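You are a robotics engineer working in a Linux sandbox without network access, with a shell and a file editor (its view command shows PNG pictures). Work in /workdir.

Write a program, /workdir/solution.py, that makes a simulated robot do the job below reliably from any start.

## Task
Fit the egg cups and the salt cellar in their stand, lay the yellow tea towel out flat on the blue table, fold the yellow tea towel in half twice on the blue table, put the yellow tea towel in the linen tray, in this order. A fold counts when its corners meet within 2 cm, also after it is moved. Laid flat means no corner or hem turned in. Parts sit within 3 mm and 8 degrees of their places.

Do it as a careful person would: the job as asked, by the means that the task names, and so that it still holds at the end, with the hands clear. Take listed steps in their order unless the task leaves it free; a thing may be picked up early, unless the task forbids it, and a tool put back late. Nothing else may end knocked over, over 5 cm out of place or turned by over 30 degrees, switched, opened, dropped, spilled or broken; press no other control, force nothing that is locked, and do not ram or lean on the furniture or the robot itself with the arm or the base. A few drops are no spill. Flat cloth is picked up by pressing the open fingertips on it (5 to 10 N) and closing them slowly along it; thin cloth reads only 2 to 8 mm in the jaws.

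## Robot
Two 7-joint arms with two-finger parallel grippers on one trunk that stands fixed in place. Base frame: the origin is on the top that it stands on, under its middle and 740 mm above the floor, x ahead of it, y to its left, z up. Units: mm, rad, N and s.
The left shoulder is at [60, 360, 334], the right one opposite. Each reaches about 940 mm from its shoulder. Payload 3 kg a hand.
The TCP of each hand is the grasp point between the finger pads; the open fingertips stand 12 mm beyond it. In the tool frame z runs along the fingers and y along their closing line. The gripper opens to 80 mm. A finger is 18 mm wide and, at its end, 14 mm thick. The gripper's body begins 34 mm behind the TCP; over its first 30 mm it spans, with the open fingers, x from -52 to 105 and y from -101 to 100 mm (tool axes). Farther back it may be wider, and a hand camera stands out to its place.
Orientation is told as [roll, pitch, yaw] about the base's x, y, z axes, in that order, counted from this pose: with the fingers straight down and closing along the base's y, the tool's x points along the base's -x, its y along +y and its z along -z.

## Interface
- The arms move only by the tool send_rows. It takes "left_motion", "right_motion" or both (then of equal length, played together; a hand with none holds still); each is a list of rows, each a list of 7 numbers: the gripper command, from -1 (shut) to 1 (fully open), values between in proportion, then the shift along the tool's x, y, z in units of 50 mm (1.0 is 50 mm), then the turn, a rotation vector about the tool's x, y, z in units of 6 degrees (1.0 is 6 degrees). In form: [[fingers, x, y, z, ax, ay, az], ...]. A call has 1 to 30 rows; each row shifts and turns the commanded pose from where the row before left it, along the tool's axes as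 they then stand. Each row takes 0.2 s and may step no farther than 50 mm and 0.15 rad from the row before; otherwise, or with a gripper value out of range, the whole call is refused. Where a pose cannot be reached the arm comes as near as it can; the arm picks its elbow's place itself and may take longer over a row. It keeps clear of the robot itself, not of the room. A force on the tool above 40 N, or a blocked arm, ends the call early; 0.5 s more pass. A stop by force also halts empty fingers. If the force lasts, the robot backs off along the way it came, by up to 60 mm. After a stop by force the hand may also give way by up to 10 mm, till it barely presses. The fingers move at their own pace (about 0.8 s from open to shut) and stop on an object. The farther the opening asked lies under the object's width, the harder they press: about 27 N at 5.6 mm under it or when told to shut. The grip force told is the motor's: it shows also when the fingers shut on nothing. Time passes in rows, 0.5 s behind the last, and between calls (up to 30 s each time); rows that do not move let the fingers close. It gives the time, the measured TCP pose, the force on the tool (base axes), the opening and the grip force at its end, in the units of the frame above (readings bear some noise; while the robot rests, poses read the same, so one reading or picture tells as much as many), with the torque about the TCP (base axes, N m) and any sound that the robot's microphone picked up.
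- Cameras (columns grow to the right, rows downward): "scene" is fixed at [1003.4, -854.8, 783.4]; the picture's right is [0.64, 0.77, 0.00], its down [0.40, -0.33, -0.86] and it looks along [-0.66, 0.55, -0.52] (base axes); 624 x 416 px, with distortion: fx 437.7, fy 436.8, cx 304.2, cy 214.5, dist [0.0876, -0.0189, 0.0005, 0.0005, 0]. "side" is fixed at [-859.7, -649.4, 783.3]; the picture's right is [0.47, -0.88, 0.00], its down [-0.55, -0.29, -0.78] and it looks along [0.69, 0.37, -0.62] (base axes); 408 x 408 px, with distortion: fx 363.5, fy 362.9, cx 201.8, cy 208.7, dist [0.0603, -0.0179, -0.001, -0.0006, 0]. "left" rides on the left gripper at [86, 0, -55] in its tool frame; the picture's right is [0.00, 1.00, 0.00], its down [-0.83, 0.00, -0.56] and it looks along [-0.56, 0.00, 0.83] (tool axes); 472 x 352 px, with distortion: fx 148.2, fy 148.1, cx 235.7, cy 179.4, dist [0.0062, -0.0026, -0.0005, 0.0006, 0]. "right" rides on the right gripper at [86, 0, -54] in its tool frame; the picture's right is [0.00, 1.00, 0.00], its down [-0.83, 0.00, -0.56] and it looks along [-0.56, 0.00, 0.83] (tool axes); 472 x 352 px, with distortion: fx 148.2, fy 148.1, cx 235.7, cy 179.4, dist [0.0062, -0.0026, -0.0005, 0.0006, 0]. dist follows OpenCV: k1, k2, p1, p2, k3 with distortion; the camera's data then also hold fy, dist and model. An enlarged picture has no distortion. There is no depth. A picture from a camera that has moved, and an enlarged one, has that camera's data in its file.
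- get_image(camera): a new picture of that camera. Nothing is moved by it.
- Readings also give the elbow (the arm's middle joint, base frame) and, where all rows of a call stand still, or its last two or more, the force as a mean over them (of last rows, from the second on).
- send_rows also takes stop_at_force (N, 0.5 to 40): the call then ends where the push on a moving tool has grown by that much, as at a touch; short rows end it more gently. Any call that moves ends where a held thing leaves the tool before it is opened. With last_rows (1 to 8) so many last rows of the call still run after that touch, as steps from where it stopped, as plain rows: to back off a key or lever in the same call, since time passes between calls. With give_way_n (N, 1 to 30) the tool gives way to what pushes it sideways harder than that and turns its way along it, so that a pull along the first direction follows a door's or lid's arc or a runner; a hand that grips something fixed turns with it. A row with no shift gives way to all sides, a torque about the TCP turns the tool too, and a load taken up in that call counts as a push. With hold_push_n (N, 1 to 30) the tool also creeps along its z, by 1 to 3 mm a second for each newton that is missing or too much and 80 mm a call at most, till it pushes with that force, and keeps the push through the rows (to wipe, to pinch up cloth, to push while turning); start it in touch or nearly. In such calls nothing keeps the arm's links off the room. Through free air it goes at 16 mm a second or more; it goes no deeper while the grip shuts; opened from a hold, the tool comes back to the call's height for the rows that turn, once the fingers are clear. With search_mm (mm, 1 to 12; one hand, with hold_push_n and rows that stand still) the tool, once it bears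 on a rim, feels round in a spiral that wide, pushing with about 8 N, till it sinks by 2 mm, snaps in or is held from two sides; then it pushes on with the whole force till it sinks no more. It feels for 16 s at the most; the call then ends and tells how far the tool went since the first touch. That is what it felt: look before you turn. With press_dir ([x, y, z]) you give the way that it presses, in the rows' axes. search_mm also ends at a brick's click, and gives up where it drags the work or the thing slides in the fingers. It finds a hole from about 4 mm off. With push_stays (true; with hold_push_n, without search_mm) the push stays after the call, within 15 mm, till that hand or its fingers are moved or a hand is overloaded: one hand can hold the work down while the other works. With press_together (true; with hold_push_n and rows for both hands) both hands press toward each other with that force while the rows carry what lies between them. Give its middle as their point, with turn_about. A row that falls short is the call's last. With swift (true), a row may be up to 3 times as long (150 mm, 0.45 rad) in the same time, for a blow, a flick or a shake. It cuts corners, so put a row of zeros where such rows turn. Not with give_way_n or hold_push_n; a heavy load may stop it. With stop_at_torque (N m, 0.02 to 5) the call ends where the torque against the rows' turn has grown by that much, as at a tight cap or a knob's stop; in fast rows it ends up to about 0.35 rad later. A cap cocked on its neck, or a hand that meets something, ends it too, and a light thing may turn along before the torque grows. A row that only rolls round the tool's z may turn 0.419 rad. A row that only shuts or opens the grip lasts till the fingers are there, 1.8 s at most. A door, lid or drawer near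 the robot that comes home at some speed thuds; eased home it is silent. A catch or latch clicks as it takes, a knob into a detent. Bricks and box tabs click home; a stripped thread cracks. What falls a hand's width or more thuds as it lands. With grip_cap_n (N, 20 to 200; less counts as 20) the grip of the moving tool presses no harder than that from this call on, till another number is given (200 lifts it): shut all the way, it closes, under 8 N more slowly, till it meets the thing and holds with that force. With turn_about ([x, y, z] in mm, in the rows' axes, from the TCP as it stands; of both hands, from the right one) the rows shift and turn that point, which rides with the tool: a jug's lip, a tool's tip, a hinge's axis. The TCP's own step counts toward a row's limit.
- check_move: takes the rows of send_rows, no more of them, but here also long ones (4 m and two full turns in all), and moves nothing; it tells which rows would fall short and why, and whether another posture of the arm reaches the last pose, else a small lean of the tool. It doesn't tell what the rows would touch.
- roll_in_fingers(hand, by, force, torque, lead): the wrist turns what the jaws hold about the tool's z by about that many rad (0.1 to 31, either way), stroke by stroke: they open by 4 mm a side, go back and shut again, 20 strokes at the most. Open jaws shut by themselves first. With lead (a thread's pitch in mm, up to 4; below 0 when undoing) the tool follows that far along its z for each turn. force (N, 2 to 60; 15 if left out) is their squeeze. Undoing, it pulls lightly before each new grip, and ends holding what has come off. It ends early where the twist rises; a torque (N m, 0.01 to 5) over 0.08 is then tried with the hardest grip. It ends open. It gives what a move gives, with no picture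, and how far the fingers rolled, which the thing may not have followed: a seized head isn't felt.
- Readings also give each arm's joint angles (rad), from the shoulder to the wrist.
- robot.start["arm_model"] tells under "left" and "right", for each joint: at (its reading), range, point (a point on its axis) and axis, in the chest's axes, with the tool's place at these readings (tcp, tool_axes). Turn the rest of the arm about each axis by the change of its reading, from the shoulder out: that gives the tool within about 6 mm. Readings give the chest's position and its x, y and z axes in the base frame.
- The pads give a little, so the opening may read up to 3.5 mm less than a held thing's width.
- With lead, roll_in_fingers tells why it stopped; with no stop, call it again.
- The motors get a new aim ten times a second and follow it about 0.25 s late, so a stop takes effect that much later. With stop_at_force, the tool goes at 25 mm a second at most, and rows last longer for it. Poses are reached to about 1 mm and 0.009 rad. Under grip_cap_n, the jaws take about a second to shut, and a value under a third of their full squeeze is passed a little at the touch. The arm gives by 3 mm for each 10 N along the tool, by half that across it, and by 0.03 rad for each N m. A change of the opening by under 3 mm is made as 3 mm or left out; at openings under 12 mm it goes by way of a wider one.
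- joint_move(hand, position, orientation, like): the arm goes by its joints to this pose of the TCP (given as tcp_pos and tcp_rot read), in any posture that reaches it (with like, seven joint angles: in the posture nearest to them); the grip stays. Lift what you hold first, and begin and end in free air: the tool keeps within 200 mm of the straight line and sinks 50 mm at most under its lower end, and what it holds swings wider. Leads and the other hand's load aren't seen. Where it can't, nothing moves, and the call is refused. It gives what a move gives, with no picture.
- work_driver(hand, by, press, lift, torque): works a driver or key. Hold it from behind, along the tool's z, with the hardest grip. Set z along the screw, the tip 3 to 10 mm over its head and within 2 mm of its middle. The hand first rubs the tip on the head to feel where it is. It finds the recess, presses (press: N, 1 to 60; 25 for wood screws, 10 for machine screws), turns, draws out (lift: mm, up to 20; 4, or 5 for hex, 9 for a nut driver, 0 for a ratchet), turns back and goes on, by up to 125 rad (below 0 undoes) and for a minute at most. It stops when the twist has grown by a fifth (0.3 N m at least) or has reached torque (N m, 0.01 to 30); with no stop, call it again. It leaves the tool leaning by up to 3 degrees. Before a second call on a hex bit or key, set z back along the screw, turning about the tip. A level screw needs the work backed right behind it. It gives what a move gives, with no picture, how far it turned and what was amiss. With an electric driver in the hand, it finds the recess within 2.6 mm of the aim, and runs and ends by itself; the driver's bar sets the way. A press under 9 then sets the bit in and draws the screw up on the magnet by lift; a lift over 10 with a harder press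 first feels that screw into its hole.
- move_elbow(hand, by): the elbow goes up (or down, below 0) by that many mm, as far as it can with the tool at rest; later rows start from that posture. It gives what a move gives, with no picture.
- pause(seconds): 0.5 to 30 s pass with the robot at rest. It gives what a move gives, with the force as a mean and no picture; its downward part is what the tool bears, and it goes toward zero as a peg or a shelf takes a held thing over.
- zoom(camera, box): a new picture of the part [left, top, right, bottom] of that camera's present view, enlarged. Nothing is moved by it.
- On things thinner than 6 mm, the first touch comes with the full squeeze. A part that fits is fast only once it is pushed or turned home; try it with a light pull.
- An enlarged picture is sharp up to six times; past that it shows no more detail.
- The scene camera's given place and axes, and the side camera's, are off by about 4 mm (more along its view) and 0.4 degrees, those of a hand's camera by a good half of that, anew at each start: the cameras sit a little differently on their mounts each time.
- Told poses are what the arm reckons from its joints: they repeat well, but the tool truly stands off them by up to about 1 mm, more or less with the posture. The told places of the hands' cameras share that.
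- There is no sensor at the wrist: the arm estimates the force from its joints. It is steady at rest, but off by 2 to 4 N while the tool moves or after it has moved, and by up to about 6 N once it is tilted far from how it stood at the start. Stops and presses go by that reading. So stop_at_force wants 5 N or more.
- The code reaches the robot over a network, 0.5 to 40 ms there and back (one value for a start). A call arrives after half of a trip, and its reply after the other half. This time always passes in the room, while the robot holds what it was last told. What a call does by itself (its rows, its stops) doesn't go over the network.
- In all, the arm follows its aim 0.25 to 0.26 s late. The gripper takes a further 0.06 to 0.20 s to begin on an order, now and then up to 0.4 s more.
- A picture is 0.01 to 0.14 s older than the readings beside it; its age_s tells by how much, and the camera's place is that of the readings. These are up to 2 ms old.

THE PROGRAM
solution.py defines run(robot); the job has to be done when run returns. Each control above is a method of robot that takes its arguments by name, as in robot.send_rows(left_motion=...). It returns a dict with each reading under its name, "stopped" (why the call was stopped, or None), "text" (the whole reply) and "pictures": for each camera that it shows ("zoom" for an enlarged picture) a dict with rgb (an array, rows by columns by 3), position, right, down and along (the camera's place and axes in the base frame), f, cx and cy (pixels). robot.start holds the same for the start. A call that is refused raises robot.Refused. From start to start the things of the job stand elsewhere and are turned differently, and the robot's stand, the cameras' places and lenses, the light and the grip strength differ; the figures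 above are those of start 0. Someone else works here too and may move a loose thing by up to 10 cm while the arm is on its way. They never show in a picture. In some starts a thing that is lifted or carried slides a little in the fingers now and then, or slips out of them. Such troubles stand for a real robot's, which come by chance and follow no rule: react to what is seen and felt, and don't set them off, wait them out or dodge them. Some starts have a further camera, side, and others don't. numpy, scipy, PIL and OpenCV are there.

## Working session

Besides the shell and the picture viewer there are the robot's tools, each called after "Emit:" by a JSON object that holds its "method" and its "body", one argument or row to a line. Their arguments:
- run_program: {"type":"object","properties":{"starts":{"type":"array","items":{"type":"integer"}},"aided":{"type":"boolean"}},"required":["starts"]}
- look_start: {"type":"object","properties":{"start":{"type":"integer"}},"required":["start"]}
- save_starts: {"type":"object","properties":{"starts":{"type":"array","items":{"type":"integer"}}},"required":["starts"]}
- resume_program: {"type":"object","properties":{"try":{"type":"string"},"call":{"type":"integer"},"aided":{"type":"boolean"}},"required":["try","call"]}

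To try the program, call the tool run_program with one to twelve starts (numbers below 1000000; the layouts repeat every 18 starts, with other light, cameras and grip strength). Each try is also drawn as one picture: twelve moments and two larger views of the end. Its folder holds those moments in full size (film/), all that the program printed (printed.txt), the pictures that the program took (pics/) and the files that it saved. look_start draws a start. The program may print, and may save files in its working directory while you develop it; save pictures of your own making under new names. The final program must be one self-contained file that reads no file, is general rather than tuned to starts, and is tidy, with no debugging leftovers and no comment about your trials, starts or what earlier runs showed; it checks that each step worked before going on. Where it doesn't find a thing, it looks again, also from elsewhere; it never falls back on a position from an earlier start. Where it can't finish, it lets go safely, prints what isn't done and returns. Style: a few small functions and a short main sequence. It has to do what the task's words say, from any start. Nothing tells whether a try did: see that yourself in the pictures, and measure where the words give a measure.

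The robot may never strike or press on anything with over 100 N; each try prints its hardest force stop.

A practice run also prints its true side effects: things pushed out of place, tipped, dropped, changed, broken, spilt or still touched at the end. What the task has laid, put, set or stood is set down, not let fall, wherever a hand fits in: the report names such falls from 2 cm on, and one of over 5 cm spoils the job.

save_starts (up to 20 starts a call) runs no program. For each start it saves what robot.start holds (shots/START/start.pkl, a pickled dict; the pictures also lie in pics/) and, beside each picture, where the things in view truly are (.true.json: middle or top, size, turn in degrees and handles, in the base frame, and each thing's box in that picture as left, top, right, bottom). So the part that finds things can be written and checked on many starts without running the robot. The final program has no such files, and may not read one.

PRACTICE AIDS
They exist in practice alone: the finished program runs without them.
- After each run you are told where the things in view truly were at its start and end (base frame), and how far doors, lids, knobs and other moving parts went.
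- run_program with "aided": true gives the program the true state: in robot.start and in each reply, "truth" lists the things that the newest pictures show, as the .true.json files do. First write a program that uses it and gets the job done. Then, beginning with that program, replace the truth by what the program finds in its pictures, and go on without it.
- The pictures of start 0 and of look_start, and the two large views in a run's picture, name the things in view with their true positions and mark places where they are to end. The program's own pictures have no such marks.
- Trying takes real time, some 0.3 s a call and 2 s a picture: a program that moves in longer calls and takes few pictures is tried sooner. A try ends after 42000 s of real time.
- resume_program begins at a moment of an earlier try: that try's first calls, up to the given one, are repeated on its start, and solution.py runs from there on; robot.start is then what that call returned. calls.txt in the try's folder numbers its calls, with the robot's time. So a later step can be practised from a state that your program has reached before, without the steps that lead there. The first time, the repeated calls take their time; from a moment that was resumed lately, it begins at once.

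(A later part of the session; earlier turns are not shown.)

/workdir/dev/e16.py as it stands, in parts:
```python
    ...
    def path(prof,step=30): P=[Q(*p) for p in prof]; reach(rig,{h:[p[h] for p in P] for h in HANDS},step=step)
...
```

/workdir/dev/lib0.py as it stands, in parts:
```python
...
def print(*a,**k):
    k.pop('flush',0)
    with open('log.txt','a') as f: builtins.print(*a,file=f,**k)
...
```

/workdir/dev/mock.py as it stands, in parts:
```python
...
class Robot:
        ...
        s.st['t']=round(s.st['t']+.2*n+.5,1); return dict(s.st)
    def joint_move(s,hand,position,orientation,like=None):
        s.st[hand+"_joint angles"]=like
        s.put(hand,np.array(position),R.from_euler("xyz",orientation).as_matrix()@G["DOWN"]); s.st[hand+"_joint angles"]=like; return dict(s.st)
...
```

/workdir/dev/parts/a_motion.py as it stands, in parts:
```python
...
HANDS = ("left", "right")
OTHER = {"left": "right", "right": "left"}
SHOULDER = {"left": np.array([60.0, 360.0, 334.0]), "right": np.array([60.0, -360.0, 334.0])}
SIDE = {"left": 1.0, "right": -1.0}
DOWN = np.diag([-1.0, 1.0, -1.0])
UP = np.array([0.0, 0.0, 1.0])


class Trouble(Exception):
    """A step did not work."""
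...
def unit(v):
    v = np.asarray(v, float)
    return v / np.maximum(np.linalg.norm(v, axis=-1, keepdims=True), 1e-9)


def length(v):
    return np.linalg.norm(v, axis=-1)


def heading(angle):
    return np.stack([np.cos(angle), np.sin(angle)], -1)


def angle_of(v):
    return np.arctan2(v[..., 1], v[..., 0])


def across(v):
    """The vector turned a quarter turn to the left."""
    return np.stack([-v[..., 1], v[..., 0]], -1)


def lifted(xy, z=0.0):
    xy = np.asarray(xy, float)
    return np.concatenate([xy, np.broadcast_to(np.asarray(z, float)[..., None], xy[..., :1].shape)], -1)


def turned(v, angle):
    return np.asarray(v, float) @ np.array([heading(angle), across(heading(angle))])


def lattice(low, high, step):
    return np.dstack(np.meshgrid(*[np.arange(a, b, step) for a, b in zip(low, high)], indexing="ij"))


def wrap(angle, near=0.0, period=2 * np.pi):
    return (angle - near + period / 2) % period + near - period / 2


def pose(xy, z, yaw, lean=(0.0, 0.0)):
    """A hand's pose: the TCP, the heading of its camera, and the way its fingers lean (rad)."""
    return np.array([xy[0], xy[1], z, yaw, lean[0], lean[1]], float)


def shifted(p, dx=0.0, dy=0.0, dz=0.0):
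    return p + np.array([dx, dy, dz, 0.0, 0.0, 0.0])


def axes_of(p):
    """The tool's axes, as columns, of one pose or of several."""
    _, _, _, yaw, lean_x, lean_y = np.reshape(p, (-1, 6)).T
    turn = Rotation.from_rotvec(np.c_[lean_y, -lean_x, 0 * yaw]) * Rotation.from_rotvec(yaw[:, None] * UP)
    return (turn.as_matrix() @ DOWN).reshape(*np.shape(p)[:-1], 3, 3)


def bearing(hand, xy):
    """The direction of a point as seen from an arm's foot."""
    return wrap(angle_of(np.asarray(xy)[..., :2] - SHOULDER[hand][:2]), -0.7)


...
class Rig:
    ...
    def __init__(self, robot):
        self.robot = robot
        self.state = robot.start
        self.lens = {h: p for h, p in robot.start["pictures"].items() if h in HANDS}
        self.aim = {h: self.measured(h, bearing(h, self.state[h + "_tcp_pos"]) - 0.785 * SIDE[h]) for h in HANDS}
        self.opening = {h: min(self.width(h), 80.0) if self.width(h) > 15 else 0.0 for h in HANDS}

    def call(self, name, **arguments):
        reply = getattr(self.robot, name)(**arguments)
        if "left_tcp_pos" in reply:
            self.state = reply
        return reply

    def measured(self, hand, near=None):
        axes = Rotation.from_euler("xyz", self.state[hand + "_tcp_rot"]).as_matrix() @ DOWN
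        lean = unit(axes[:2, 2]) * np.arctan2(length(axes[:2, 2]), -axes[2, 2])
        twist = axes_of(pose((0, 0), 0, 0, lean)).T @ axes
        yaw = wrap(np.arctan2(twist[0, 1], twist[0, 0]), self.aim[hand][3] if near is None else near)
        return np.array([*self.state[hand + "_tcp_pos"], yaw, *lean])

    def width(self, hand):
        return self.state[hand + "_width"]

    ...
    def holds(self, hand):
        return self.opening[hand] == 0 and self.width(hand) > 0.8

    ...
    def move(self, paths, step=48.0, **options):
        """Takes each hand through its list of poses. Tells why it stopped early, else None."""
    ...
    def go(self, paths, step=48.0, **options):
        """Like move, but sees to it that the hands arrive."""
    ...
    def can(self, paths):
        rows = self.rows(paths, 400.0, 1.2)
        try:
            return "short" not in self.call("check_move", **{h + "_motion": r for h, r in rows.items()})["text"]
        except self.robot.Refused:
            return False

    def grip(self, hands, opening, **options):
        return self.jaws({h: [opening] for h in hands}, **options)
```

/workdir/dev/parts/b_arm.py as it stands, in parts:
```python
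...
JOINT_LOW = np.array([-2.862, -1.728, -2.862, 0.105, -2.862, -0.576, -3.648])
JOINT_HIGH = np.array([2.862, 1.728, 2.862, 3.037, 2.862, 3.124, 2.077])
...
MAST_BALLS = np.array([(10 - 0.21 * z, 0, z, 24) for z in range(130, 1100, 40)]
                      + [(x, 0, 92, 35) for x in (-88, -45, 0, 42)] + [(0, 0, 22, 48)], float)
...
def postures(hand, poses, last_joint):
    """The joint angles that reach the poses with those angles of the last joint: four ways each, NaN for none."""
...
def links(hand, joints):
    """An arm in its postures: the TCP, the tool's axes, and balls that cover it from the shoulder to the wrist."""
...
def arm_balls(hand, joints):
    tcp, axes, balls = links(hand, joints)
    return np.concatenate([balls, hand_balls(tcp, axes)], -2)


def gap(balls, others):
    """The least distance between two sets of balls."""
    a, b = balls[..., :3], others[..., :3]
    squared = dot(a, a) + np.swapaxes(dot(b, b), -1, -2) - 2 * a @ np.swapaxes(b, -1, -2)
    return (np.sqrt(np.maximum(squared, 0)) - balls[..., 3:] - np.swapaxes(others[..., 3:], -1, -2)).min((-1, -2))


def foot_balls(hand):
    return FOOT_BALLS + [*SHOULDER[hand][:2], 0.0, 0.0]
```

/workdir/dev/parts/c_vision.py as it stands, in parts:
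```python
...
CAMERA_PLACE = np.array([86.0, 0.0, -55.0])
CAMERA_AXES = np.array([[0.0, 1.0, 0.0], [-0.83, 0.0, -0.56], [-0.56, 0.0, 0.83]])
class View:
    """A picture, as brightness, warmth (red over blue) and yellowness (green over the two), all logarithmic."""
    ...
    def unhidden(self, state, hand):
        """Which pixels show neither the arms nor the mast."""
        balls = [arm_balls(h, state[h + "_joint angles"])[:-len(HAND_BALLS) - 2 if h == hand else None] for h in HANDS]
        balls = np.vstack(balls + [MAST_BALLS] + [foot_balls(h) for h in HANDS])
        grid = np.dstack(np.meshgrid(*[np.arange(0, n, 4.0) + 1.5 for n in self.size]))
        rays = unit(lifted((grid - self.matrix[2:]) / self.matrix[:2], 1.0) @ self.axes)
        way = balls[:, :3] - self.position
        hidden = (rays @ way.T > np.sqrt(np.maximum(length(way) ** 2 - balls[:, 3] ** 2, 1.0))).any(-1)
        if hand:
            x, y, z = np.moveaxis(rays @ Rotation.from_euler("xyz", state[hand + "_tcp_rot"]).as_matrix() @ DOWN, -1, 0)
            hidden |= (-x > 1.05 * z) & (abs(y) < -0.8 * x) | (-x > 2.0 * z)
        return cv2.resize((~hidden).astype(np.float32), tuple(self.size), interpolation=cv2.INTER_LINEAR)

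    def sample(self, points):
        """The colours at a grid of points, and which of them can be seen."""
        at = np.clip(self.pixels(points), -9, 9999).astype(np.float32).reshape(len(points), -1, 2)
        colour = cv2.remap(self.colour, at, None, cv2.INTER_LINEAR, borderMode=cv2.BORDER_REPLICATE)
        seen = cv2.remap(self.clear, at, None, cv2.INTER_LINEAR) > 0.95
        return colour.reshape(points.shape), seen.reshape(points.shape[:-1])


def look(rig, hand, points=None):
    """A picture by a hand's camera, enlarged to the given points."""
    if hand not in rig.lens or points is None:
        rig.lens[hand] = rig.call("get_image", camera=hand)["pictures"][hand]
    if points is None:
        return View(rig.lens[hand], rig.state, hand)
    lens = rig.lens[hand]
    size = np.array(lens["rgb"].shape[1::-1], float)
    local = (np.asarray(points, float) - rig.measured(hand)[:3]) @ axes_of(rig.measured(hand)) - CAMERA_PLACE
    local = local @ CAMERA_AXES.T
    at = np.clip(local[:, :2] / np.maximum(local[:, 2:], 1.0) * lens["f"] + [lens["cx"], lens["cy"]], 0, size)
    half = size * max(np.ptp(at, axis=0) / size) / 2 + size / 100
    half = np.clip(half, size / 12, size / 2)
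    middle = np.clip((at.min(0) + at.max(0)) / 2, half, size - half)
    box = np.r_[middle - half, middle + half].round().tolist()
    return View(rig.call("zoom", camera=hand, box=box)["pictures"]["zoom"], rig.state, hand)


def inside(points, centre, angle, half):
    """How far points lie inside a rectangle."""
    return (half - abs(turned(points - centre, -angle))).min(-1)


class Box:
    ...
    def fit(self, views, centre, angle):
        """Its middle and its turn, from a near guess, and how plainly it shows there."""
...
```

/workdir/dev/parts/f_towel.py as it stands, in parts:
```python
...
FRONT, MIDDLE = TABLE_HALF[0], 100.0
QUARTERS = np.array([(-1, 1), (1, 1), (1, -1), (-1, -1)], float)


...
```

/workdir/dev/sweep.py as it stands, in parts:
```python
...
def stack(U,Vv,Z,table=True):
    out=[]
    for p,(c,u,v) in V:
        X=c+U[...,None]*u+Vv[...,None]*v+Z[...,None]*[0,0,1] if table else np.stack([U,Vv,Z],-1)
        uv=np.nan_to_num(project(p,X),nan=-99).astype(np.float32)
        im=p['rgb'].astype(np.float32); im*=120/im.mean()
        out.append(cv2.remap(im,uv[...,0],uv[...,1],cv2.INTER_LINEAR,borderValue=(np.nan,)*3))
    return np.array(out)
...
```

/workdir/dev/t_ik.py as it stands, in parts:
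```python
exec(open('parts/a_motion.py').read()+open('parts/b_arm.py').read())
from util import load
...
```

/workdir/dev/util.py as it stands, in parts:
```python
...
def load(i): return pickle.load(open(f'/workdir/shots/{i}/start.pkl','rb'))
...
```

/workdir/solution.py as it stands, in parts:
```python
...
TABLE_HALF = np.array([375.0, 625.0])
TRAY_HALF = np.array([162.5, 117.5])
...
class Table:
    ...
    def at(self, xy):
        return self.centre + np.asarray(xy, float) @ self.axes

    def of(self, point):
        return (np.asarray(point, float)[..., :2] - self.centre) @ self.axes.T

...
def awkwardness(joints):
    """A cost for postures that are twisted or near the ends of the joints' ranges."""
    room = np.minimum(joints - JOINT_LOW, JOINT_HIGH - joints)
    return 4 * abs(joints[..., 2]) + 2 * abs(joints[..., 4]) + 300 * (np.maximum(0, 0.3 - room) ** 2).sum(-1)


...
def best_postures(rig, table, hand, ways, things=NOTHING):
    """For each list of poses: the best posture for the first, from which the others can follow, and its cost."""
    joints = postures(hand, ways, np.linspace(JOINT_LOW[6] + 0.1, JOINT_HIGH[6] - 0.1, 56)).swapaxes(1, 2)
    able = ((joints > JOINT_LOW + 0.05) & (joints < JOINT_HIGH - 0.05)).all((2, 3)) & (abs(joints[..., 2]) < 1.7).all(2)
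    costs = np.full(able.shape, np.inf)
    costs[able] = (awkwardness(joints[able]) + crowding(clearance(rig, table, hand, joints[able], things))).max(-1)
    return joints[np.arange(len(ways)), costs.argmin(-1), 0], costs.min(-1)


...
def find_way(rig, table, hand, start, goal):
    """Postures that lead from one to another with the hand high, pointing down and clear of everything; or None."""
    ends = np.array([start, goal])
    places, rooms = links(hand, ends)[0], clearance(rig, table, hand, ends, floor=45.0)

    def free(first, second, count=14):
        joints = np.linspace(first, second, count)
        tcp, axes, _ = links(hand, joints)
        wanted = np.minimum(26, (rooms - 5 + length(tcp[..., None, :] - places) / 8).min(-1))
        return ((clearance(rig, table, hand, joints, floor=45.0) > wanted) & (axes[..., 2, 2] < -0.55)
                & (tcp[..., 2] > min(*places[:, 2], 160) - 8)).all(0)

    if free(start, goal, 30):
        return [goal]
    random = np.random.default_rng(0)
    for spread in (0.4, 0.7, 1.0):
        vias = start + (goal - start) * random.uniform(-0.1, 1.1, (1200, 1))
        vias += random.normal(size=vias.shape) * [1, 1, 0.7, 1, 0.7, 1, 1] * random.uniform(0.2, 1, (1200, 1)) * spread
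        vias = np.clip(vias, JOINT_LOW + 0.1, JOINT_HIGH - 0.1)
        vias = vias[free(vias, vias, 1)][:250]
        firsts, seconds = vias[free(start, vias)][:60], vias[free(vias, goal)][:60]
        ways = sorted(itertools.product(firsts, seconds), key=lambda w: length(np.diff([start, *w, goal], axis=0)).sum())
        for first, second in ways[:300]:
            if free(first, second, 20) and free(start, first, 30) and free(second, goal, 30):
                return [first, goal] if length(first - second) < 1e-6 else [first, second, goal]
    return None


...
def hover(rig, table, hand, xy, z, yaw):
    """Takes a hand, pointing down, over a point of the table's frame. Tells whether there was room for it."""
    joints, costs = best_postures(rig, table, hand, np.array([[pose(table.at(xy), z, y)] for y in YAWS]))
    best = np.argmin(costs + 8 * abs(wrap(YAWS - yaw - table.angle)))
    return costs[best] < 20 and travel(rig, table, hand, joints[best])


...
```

```bash
cd /workdir/dev; cat > parts/e1_reach.py <<'E'


# ---------------------------------------------------------------- finding ways for an arm

YAWS = np.radians(np.arange(0, 360, 15.0))
RESTS = {"left": ((130.0, 380.0), 400.0, -np.pi / 2), "right": ((-30.0, -850.0), 460.0, -2.0)}


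def joints_of(rig, hand):
    return np.array(rig.state[hand + "_joint angles"])


def awkwardness(joints):
    """A cost for postures that are twisted or near the ends of the joints' ranges."""
    room = np.minimum(joints - JOINT_LOW, JOINT_HIGH - joints)
    return 4 * abs(joints[..., 2]) + 2 * abs(joints[..., 4]) + 300 * (np.maximum(0, 0.3 - room) ** 2).sum(-1)


class Space:
    """The room that one arm has, with the other one in a given posture and with things on the table."""

    def __init__(self, table, hand, other_joints, things=()):
        self.table, self.hand = table, hand
        self.feet = np.vstack([foot_balls(h) for h in HANDS] + [(*SHOULDER[h][:2], 60.0, 98.0) for h in HANDS])
        other = arm_balls(OTHER[hand], other_joints) + [0, 0, 0, 26]
        self.fixed = np.vstack([MAST_BALLS, other, *things])

    def clearance(self, joints, floor=0.0):
        """How near the arm comes, in these postures, to anything; the walls behind the table included."""
        balls = arm_balls(self.hand, joints)
        walls = ((TABLE_HALF + [110, 45] - self.table.of(balls) * [-1, 1]).min(-1) - balls[..., 3]).min(-1)
        top = (balls[..., :-4, 2] - balls[..., :-4, 3]).min(-1) - floor
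        return np.min([gap(balls[..., 2:, :], self.fixed), gap(balls[..., 9:, :], self.feet), walls, top,
                       gap(balls[..., 11:, :], balls[..., :4, :])], axis=0)

    def best_postures(self, ways):
        """For each list of poses: the best posture for the first, from which the others can follow, and its cost."""
        joints = postures(self.hand, ways, np.linspace(JOINT_LOW[6] + 0.1, JOINT_HIGH[6] - 0.1, 56)).swapaxes(1, 2)
        able = ((joints > JOINT_LOW + 0.05) & (joints < JOINT_HIGH - 0.05)).all((2, 3)) & (abs(joints[..., 2]) < 1.2).all(2)
        costs = np.full(able.shape, np.inf)
        crowding = np.maximum(0, 24 - self.clearance(joints[able])) ** 2 / 10
        costs[able] = (awkwardness(joints[able]) + crowding).max(-1)
        return joints[np.arange(len(ways)), costs.argmin(-1), 0], costs.min(-1)

    def over(self, xy, z, yaw):
        """A posture with the hand pointing down over a point of the table's frame, and its cost."""
        joints, costs = self.best_postures(np.array([[pose(self.table.at(xy), z, y)] for y in YAWS]))
        best = np.argmin(costs + 8 * abs(wrap(YAWS - yaw - self.table.angle)))
        return joints[best], costs[best]

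    def way(self, start, goal):
        """Postures that lead from one to another with the hand high, pointing down and clear of everything; or None."""
        ends = np.array([start, goal])
        places, rooms = links(self.hand, ends)[0], self.clearance(ends, 45.0)

        def free(first, second, count=14):
            joints = np.linspace(first, second, count)
            tcp, axes, _ = links(self.hand, joints)
            wanted = np.minimum(22, (rooms - 4 + length(tcp[..., None, :] - places) / 8).min(-1))
            high = tcp[..., 2] > np.minimum(155, (places[:, 2] - 6 + length(tcp[..., None, :] - places) / 12).min(-1))
            return ((self.clearance(joints, 45.0) > wanted) & (axes[..., 2, 2] < -0.55) & high).all(0)

        if free(start, goal, 30):
            return [goal]
        random = np.random.default_rng(0)
        for spread in (0.4, 0.7, 1.0):
            vias = start + (goal - start) * random.uniform(-0.1, 1.1, (1200, 1))
            vias += random.normal(size=vias.shape) * [1, 1, 0.7, 1, 0.7, 1, 1] * random.uniform(0.2, 1, (1200, 1)) * spread
            vias = np.clip(vias, JOINT_LOW + 0.1, JOINT_HIGH - 0.1)
            vias = vias[free(vias, vias, 1)][:250]
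            pairs = itertools.product(vias[free(start, vias)][:60], vias[free(vias, goal)][:60])
            for first, second in sorted(pairs, key=lambda w: length(np.diff([start, *w, goal], axis=0)).sum())[:300]:
                if free(first, second, 20) and free(start, first, 30) and free(second, goal, 30):
                    return [first, second, goal][int(np.array_equal(first, second)):]
        return None


def present_space(rig, table, hand):
    return Space(table, hand, joints_of(rig, OTHER[hand]))


def step_to(rig, hand, joints, splits=2):
    """Takes an arm to a posture by its joints, in several legs if need be. Tells whether it got there."""
    tcp, axes, _ = links(hand, joints)
    angles = Rotation.from_matrix(axes @ DOWN).as_euler("xyz")
    try:
        reply = rig.call("joint_move", hand=hand, position=tcp.tolist(), orientation=angles.tolist(), like=joints.tolist())
    except rig.robot.Refused:
        halfway = (joints_of(rig, hand) + joints) / 2
        return splits > 0 and step_to(rig, hand, halfway, splits - 1) and step_to(rig, hand, joints, splits - 1)
    rig.aim[hand] = rig.measured(hand, bearing(hand, tcp) - 0.785 * SIDE[hand])
    return length(rig.aim[hand][:3] - tcp) < 10


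def travel(rig, table, hand, goal):
    """Takes an arm to a posture. Tells whether there was a way."""
    way = present_space(rig, table, hand).way(joints_of(rig, hand), goal)
    return way is not None and all(step_to(rig, hand, joints) for joints in way)


def hover(rig, table, hand, xy, z, yaw):
    """Takes a hand, pointing down, over a point of the table's frame. Tells whether there was room for it."""
    joints, cost = present_space(rig, table, hand).over(xy, z, yaw)
    return cost < 20 and travel(rig, table, hand, joints)


def rest_posture(table, hand):
    return Space(table, hand, np.zeros(7)).over(*RESTS[hand])[0]


def rest(rig, table, hand):
    """Takes an arm out of the other's way."""
    goal = rest_posture(table, hand)
    for _ in range(3):
        if length(joints_of(rig, hand) - goal) < 0.2 or travel(rig, table, hand, goal):
            return
        rig.move({hand: [shifted(rig.aim[hand], *(-40 * axes_of(rig.aim[hand])[:, 2]))]})
    raise Trouble(f"the {hand} arm finds no way to its rest")


def pitched(xy, z, yaw, pitch):
    return pose(xy, z, yaw, pitch * heading(yaw))
E
cat > parts/e2_parts.py <<'E'


# ---------------------------------------------------------------- seeing the cups and the salt cellar

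def probe(view, grid, floor, offsets):
    """The colours at points set off from a grid: away from the camera, to its left and up. Also, where all are seen."""
    away = unit(grid - view.position[:2])[..., None, :]
    offsets = np.asarray(offsets, float)
    points = grid[..., None, :] + away * offsets[:, :1] + across(away) * offsets[:, 1:2]
    colour, seen = view.sample(lifted(points, floor + offsets[:, 2]))
    return colour, seen.all(-1)


def rings(radii, z, angles):
    return np.vstack([lifted(radius * heading(angles), z) for radius in radii])


def cup_score(view, grid, floor):
    """How much each point looks like the place of an egg cup: a white rim that is darker within."""
    colour, seen = probe(view, grid, floor, rings((17.5, 21.5, 26), 52, np.arange(12) * np.pi / 6))
    inner, rim, outer = np.split(colour, 3, axis=-2)
    paler = np.tanh(np.minimum(rim[..., 0] - inner[..., 0], length((rim - outer)[..., :2])) / 0.2)
    return (paler.mean(-1) - paler.std(-1) / 2) * seen * (abs(rim[..., 1:].mean(-2)).max(-1) < 0.4)


def salt_score(view, grid, floor):
    """How much each point looks like the place of the salt cellar: a barrel, bluer than the table, under a metal cap."""
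    barrel = [(-13, 0, 18), (-14, 0, 28), (-14, 0, 36), (-10, 9, 30), (-10, -9, 30), (-10, 8, 16), (-10, -8, 16)]
    beside = [(u, v, z) for v in (-19, 19) for u, z in ((-3, 14), (0, 24), (0, 34))]
    foot_and_cap = [(-19, 0, 0), (-16, 9, 0), (-16, -9, 0), (-3, 0, 69), (-8, 5, 63), (-8, -5, 63)]
    colour, seen = probe(view, grid, floor, barrel + beside + foot_and_cap)
    around = colour[..., 7:, 1].reshape(*seen.shape, 4, 3).mean(-1).min(-1)
    bluer = np.minimum(around, np.percentile(view.colour[..., 1], 20) + 0.1) - colour[..., :7, 1].mean(-1)
    return np.tanh(bluer / 0.3) * seen


class Kind:
    """A kind of part: how it is told, where it is gripped, and the radii of its foot and of its hole."""

    def __init__(self, name, score, height, grip, opening, foot, hole):
        self.name, self.score, self.height, self.grip = name, score, height, grip
        self.opening, self.foot, self.hole = opening, foot, hole

    def find(self, view, grid, floor):
        """The points of a grid where such a part stands, each with its score; the plainest first."""
        scores = self.score(view, grid, floor)
        found = []
        while scores.max() > 0.45:
            near = length(grid - grid.reshape(-1, 2)[scores.argmax()])
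            weights = np.maximum(0, scores - 0.85 * scores.max()) * (near < 6)
            found.append((scores.max(), (grid * weights[..., None]).sum((0, 1)) / weights.sum()))
            scores[near < 46] = 0
        return found

    def balls(self, xy, floor):
        radius = 24.0 if self is CUP else 16.0
        return np.array([(*xy, floor + z, radius) for z in (radius, self.height + 3 - radius)])


CUP = Kind("an egg cup", cup_score, height=52.0, grip=45.0, opening=66.0, foot=16.0, hole=17.5)
SALT = Kind("the salt cellar", salt_score, height=70.0, grip=62.0, opening=52.0, foot=12.5, hole=14.0)
STAND_TOP, HOLE_FLOOR = 16.0, 8.0


def round_edge(view, guess, reach, z, radius, spread, weights=None):
    """The middle of a round edge, told from its side toward the camera: by any change, or by these weights of colour."""
    grid = lattice(guess - reach, guess + reach, reach / 24)
    colour, _ = probe(view, grid, z, rings((radius - 0.5, radius + 0.5), 0, np.pi + np.linspace(-spread, spread, 25)))
    change = np.subtract(*np.split(colour, 2, axis=-2))
    scores = np.tanh((length(change[..., :2]) if weights is None else change @ weights) / 0.15).mean(-1)
    return grid.reshape(-1, 2)[ndimage.gaussian_filter(scores, 1).argmax()]


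def square(xy, reach, z):
    return lifted(xy + QUARTERS * reach, z)


def holes_of(stand, kind):
    centre, angle = stand
    return centre + turned(QUARTERS * 40 if kind is CUP else np.zeros((1, 2)), angle)


class Part:
    def __init__(self, kind, xy, floor=0.0):
        self.kind, self.xy, self.floor = kind, xy, floor


class Setting:
    """The stand, the parts that sit in it and those that do not, as far as the views show them."""

    def __init__(self, table, views):
        grid = table.at(lattice((-260, -615), (370, 200), 2.0))
        off_tray = lambda points: inside(table.of(points), *table.tray, TRAY_HALF) < -20
        *self.stand, plain = STAND.find(views, lambda g, _: (inside(table.of(g), 0, 0, TABLE_HALF) > 40) & off_tray(g))
        floor = np.where(inside(grid, *self.stand, STAND.half) > 0, HOLE_FLOOR, 0.0)[..., None]
        parts = []
        for kind, count in ((CUP, 4), (SALT, 1)):
            sightings = sorted((found for view in views for found in kind.find(view, grid, floor)), key=lambda f: -f[0])
            places = []
            for _, xy in sightings:
                if off_tray(xy) and all(length(xy - other) > 35 for other in places):
                    places.append(xy)
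            parts += [Part(kind, xy, STAND_TOP * (inside(xy, *self.stand, STAND.half) > 0)) for xy in places[:count]]
        self.seated = [Part(p.kind, p.xy, HOLE_FLOOR) for p in parts if length(holes_of(self.stand, p.kind) - p.xy).min() < 7]
        self.loose = [p for p in parts if length(holes_of(self.stand, p.kind) - p.xy).min() >= 7]
        self.whole = plain > 0.3 and len(parts) == 5

    def things(self, but=None):
        return [p.kind.balls(p.xy, p.floor) for p in self.loose + self.seated if p is not but]

    def free_holes(self, kind):
        return [hole for hole in holes_of(self.stand, kind) if all(length(hole - p.xy) > 25 for p in self.seated)]


def survey_parts(rig, table):
    """Looks at the parts from more and more sides, till all of them are found."""
    rest(rig, table, "left")
    foot = table.of(SHOULDER["right"])
    way = angle_of(np.array([100.0, -200.0]) - foot)
    field = lifted(table.at([(x, y) for x in (-150, 380) for y in (-600, 0)]))
    views = []
    for turn in (0.0, -0.9, 1.2, 0.5, -0.45):
        if hover(rig, table, "right", foot + 310 * heading(way + turn), 380, way + turn + np.pi):
            views.append(look(rig, "right", field))
            setting = Setting(table, views)
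            if setting.whole:
                return setting
    if not views:
        raise Trouble("the right arm cannot get over the parts")
    return Setting(table, views + fixed_views(rig, field))
E
cat > parts/e3_fit.py <<'E'


# ---------------------------------------------------------------- fitting the parts in their stand

PITCHES = np.array([0.0, 0.2, -0.2, 0.4, -0.4, 0.6, -0.6, 0.8, -0.8])
FITTING_PITCHES = 4
NEAREST_HOLE = 160.0


class Reach:
    """A way for a hand to come down on a point: its pose there, its posture above, and what that costs."""

    def __init__(self, hand, low, joints, cost):
        self.hand, self.low, self.joints, self.cost = hand, low, joints, cost

    def approach(self, rig, table):
        rest(rig, table, OTHER[self.hand])
        if not travel(rig, table, self.hand, self.joints):
            return False
        self.low[3] = wrap(self.low[3], rig.aim[self.hand][3])
        return rig.can({self.hand: [self.low]})


def reaches(rig, table, hand, xy, z, things, slant=False, pitches=PITCHES):
    """For each pitch of the hand, the best way to come down on a point: straight down or, slanting, along the fingers."""
    low = np.array([pitched(xy, z, yaw, pitch) for pitch in pitches for yaw in YAWS])
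    high = shifted(low, dz=80.0)
    high[:, :2] -= slant * 85 * axes_of(low)[:, :2, 2]
    joints, costs = Space(table, hand, rest_posture(table, OTHER[hand]), things).best_postures(np.stack([high, low], 1))
    costs = costs + np.nan_to_num(abs(joints[:, 6] - joints_of(rig, hand)[6])) + 15 * np.repeat(abs(pitches), len(YAWS))
    best = costs.reshape(len(pitches), -1).argmin(1) + np.arange(len(pitches)) * len(YAWS)
    return [Reach(hand, low[k], joints[k], costs[k]) for k in best]


def free_spot(table, setting, part):
    """A bare place on the table that both hands reach with ease."""
    grid = lattice((100, -200), (320, 200), 10.0).reshape(-1, 2)
    others = [p.xy for p in setting.loose + setting.seated if p is not part] + [*holes_of(setting.stand, CUP)]
    room = np.minimum(length(grid[:, None] - table.of(others)).min(1), 30 - inside(grid, *table.tray, TRAY_HALF))
    return table.at(grid[np.argmin(length(grid - [200, -50]) + 5 * np.maximum(0, 130 - room))])


def choose_reaches(rig, table, setting, part, hole):
    """Ways to take a part and bring it to a hole or, if that is too awkward, to a free spot. The best come first."""
    kind, things, spot = part.kind, setting.things(part), free_spot(table, setting, part)
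    options = []
    for hand in HANDS:
        idle = 8 * (length(joints_of(rig, hand) - rest_posture(table, hand)) < 0.2)
        takes = reaches(rig, table, hand, part.xy, part.floor + kind.grip, things, slant=True)
        if hole is not None:
            puts = reaches(rig, table, hand, hole, HOLE_FLOOR + kind.grip, things, pitches=PITCHES[:FITTING_PITCHES])
            options += [(take.cost + put.cost + idle, take, put, True) for take, put in zip(takes, puts)]
        if length(spot - part.xy) > 40:
            puts = reaches(rig, table, hand, spot, kind.grip, things)
            options += [(take.cost + put.cost + idle + 40, take, put, False) for take, put in zip(takes, puts)]
    return [option[1:] for option in sorted(options, key=lambda option: option[0]) if option[0] < 160]


def look_closely(rig, hand, part, reach):
    """Where a part stands, if it is still within that reach of where it was seen."""
    view = look(rig, hand, square(part.xy, reach + 45, 30))
    found = part.kind.find(view, lattice(part.xy - reach, part.xy + reach, 0.6), part.floor)
    if not found:
        raise Trouble(f"{part.kind.name} is no longer where it was")
    return found[0][1]


def take_part(rig, part, reach):
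    hand, low, high = reach.hand, reach.low, rig.aim[reach.hand]
    low[:2] = part.xy = look_closely(rig, hand, part, 22.0)
    rig.opening[hand] = part.kind.opening
    rig.go({hand: [shifted(low, *(-45 * axes_of(low)[:, 2]))]}, step=16.0)
    if rig.move({hand: [low]}, stop_at_force=10.0):
        raise Trouble(f"the fingers met something on their way to {part.kind.name}")
    rig.grip([hand], 0.0)
    rig.go({hand: [shifted(low, dz=14), high]}, step=24.0)
    check_part(rig, hand)


def check_part(rig, hand):
    if rig.width(hand) < 15:
        raise Trouble("the part is not in the fingers")


def release_part(rig, hand, kind):
    """Opens the fingers and takes them up along their own line."""
    low = rig.aim[hand] = rig.measured(hand)
    rig.grip([hand], min(rig.width(hand) + 12, kind.opening))
    rig.go({hand: [shifted(low, dz=24), shifted(low, dz=80)]}, step=24.0)


def set_down(rig, hand, kind, low):
    """Lowers a part till it stands on whatever is under it."""
    rig.move({hand: [shifted(low, dz=14)]}, step=24.0, stop_at_force=None if rig.aim[hand][2] < 60 else 12.0)
    rig.move({hand: [shifted(low, dz=-1)]}, step=3.0, stop_at_force=6.0)
    release_part(rig, hand, kind)


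def refit_stand(rig, hand, setting):
    view = look(rig, hand, square(setting.stand[0], 90, STAND_TOP))
    centre, angle, plain = STAND.fit([view], *setting.stand)
    if plain < 0.25 or length(centre - setting.stand[0]) > 18:
        raise Trouble("the stand is no longer where it was")
    setting.stand = centre, angle
    return view


def nearest(points, xy):
    return points[np.argmin(length(points - xy))]


def seat_part(rig, setting, kind, reach):
    """Brings the foot of the part over its hole, by seeing the two together, and lowers it in."""
    hand, low, hang = reach.hand, reach.low, kind.grip
    view = refit_stand(rig, hand, setting)
    hole = round_edge(view, nearest(holes_of(setting.stand, kind), low[:2]), 6.0, STAND_TOP, kind.hole, 2.2, [-1.0, 0.0, 0.0])
    tcp = rig.measured(hand)
    offset = round_edge(look(rig, hand, square(tcp[:2], 30, tcp[2] - hang)), tcp[:2], 8.0, tcp[2] - hang, kind.foot, 1.3) - tcp[:2]
    for attempt in range(4):
        rig.go({hand: [np.r_[hole - offset, STAND_TOP + hang + 10, low[3:]]]}, step=20.0)
        check_part(rig, hand)
        hole = round_edge(look(rig, hand, square(hole, 30, STAND_TOP)), hole, 3.0, STAND_TOP, kind.hole, 1.2, [-1.0, 0.0, 0.0])
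        aim = np.r_[hole - offset + 1.2 * (attempt > 0) * heading(low[3] + 2.1 * attempt), STAND_TOP + hang + 3, low[3:]]
        rig.go({hand: [aim]}, step=4.0)
        rig.aim[hand] = rig.measured(hand)
        rig.move({hand: [aim, shifted(aim, dz=HOLE_FLOOR - STAND_TOP - 3.5)]}, step=2.0, stop_at_force=6.0)
        if rig.measured(hand)[2] - hang < HOLE_FLOOR + 3:
            break
    release_part(rig, hand, kind)
    refit_stand(rig, hand, setting)
    part = Part(kind, nearest(holes_of(setting.stand, kind), hole), HOLE_FLOOR)
    seen = look_closely(rig, hand, part, 14.0)
    if length(seen - part.xy) < 3.5:
        setting.seated.append(part)
    else:
        setting.loose.insert(0, Part(kind, seen, STAND_TOP - 3))


def move_part(rig, table, setting, part, hole):
    """Takes a part to a hole or, with none or if it cannot go there directly, to a free spot."""
    for take, put, direct in choose_reaches(rig, table, setting, part, hole)[:8]:
        space = Space(table, take.hand, rest_posture(table, OTHER[take.hand]))
        if space.way(take.joints, put.joints) and take.approach(rig, table):
            break
    else:
        raise Trouble(f"no arm can get at {part.kind.name}")
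    hand, kind = take.hand, part.kind
    take_part(rig, part, take)
    try:
        if not put.approach(rig, table):
            raise Trouble(f"the arm cannot bring {kind.name} to its place")
        check_part(rig, hand)
        if direct:
            setting.loose.remove(part)
            return seat_part(rig, setting, kind, put)
    except Trouble:
        if rig.holds(hand) and take.approach(rig, table):
            set_down(rig, hand, kind, take.low)
        raise
    set_down(rig, hand, kind, put.low)
    part.xy, part.floor = put.low[:2], 0.0


def ease_stand(rig, table, setting):
    """Draws the stand a little away from an arm's foot, if its holes are too near that for any hand."""
    centre, angle = setting.stand
    foot = nearest(np.array([SHOULDER[h][:2] for h in HANDS]), centre)
    way = unit(centre - foot)
    shift = min(NEAREST_HOLE - length(holes_of(setting.stand, CUP) - foot).min(), 42 - (centre - table.stand_home) @ way)
    if shift < 8 or setting.seated:
        return
    for part in setting.loose:
        if inside(part.xy, centre + shift * way, angle, STAND.half) > -(35 if part.kind is CUP else 75):
            move_part(rig, table, setting, part, None)
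    point = centre + 42 * heading(wrap(angle, angle_of(way), np.pi / 2))
    options = [r for h in HANDS for r in reaches(rig, table, h, point, STAND_TOP + 13, setting.things(), pitches=PITCHES[:1])]
    reach = next((r for r in sorted(options, key=lambda r: r.cost) if r.cost < 160 and r.approach(rig, table)), None)
    if reach:
        hand = reach.hand
        refit_stand(rig, hand, setting)
        rig.opening[hand] = 0.0
        rig.go({hand: [shifted(reach.low, dz=3)]}, step=16.0)
        rig.move({hand: [rig.aim[hand]] * 4 + [shifted(rig.aim[hand], *(shift * way * k)) for k in np.linspace(0.1, 1, 10)]}, hold_push_n=7.0)
        rig.aim[hand] = rig.measured(hand)
        rig.grip([hand], 0.0)
        rig.shift([hand], dz=110, step=24.0)
        rig.grip([hand], CUP.opening)
        setting.stand = centre + shift * way, angle
        refit_stand(rig, hand, setting)


def fill_stand(rig, table):
    """Fits all the parts, the cups first and beginning with the holes nearest to the right arm's foot."""
    setting = survey_parts(rig, table)
    table.stand_home = setting.stand[0]
    for _ in range(7):
        try:
            ease_stand(rig, table, setting)
            for _ in range(10):
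                if not setting.loose:
                    break
                part = min(setting.loose, key=lambda p: (-p.floor, p.kind is SALT, length(p.xy - setting.stand[0])))
                hole = nearest(np.array(setting.free_holes(part.kind)), part.xy if part.floor else SHOULDER["right"][:2])
                move_part(rig, table, setting, part, hole)
        except Trouble as trouble:
            print("Looking again, because", trouble)
            for hand in HANDS:
                if rig.aim[hand][2] < 120:
                    release_part(rig, hand, CUP)
        setting = survey_parts(rig, table)
        if len(setting.seated) == 5:
            return setting
    raise Trouble("not all the parts sit in their stand")
E
python3 - <<'E'
s=open('parts/c_vision.py').read()
s=s.replace('''def inside(''','''def fixed_views(rig, points=None):
    """Pictures by the cameras that are fixed in the room, enlarged to the given points."""
    views = []
    for camera in set(rig.robot.start["pictures"]) - set(HANDS):
        lens = View(rig.robot.start["pictures"][camera], rig.state)
        views.append(zoomed(rig, camera, lens.pixels(points), lens.size))
    return views


def inside(''').replace("def fixed_views(rig, points=None)","def fixed_views(rig, points)")
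a=s.index('def look(rig'); b=s.index('def fixed_views')
s=s[:a]+'''def zoomed(rig, camera, pixels, size):
    """A picture that is enlarged to those pixels of a camera's view."""
    pixels = np.clip(pixels, 0, size)
    half = np.clip(size * max(np.ptp(pixels, axis=0) / size) / 2 + size / 100, size / 12, size / 2)
    middle = np.clip((pixels.min(0) + pixels.max(0)) / 2, half, size - half)
    picture = rig.call("zoom", camera=camera, box=np.r_[middle - half, middle + half].round().tolist())["pictures"]["zoom"]
    return View(picture, rig.state, camera if camera in HANDS else None)


def look(rig, hand, points=None):
    """A picture by a hand's camera: whole, or enlarged to the given points."""
    if points is None:
        return View(rig.call("get_image", camera=hand)["pictures"][hand], rig.state, hand)
    lens, tool = rig.robot.start["pictures"][hand], rig.measured(hand)
    local = ((points - tool[:3]) @ axes_of(tool) - CAMERA_PLACE) @ CAMERA_AXES.T
    pixels = local[:, :2] / np.maximum(local[:, 2:], 1.0) * lens["f"] + [lens["cx"], lens["cy"]]
    return zoomed(rig, hand, pixels, np.array(lens["rgb"].shape[1::-1]))


'''+s[b:]
open('parts/c_vision.py','w').write(s)
s=open('parts/a_motion.py').read()
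s=s.replace('''        self.lens = {h: p for h, p in robot.start["pictures"].items() if h in HANDS}\n''','').replace("UP = np.array([0.0, 0.0, 1.0])\n","UP = np.array([0.0, 0.0, 1.0])\nQUARTERS = np.array([(-1, 1), (1, 1), (1, -1), (-1, -1)], float)\n")
open('parts/a_motion.py','w').write(s)
s=open('parts/f_towel.py').read()
s=s.replace("QUARTERS = np.array([(-1, 1), (1, 1), (1, -1), (-1, -1)], float)\n","")
open('parts/f_towel.py','w').write(s)
s=open('parts/e3_fit.py').read()
s=s.replace("step=24.0, stop_at_force=None if rig.aim[hand][2] < 60 else 12.0)","step=24.0, stop_at_force=12.0)")
open('parts/e3_fit.py','w').write(s)
E
grep -n "pictures" /workdir/runs/016_start48/../025_start56/log.txt | head -2; python3 - <<'E'
import sys; sys.path.insert(0,'/workdir/dev'); import util
print([len(util.load(i)['pictures']) for i in range(18)])
E
```

```text
[4, 4, 4, 4, 4, 4, 4, 4, 4, 4, 4, 4, 4, 4, 4, 4, 4, 4]
```

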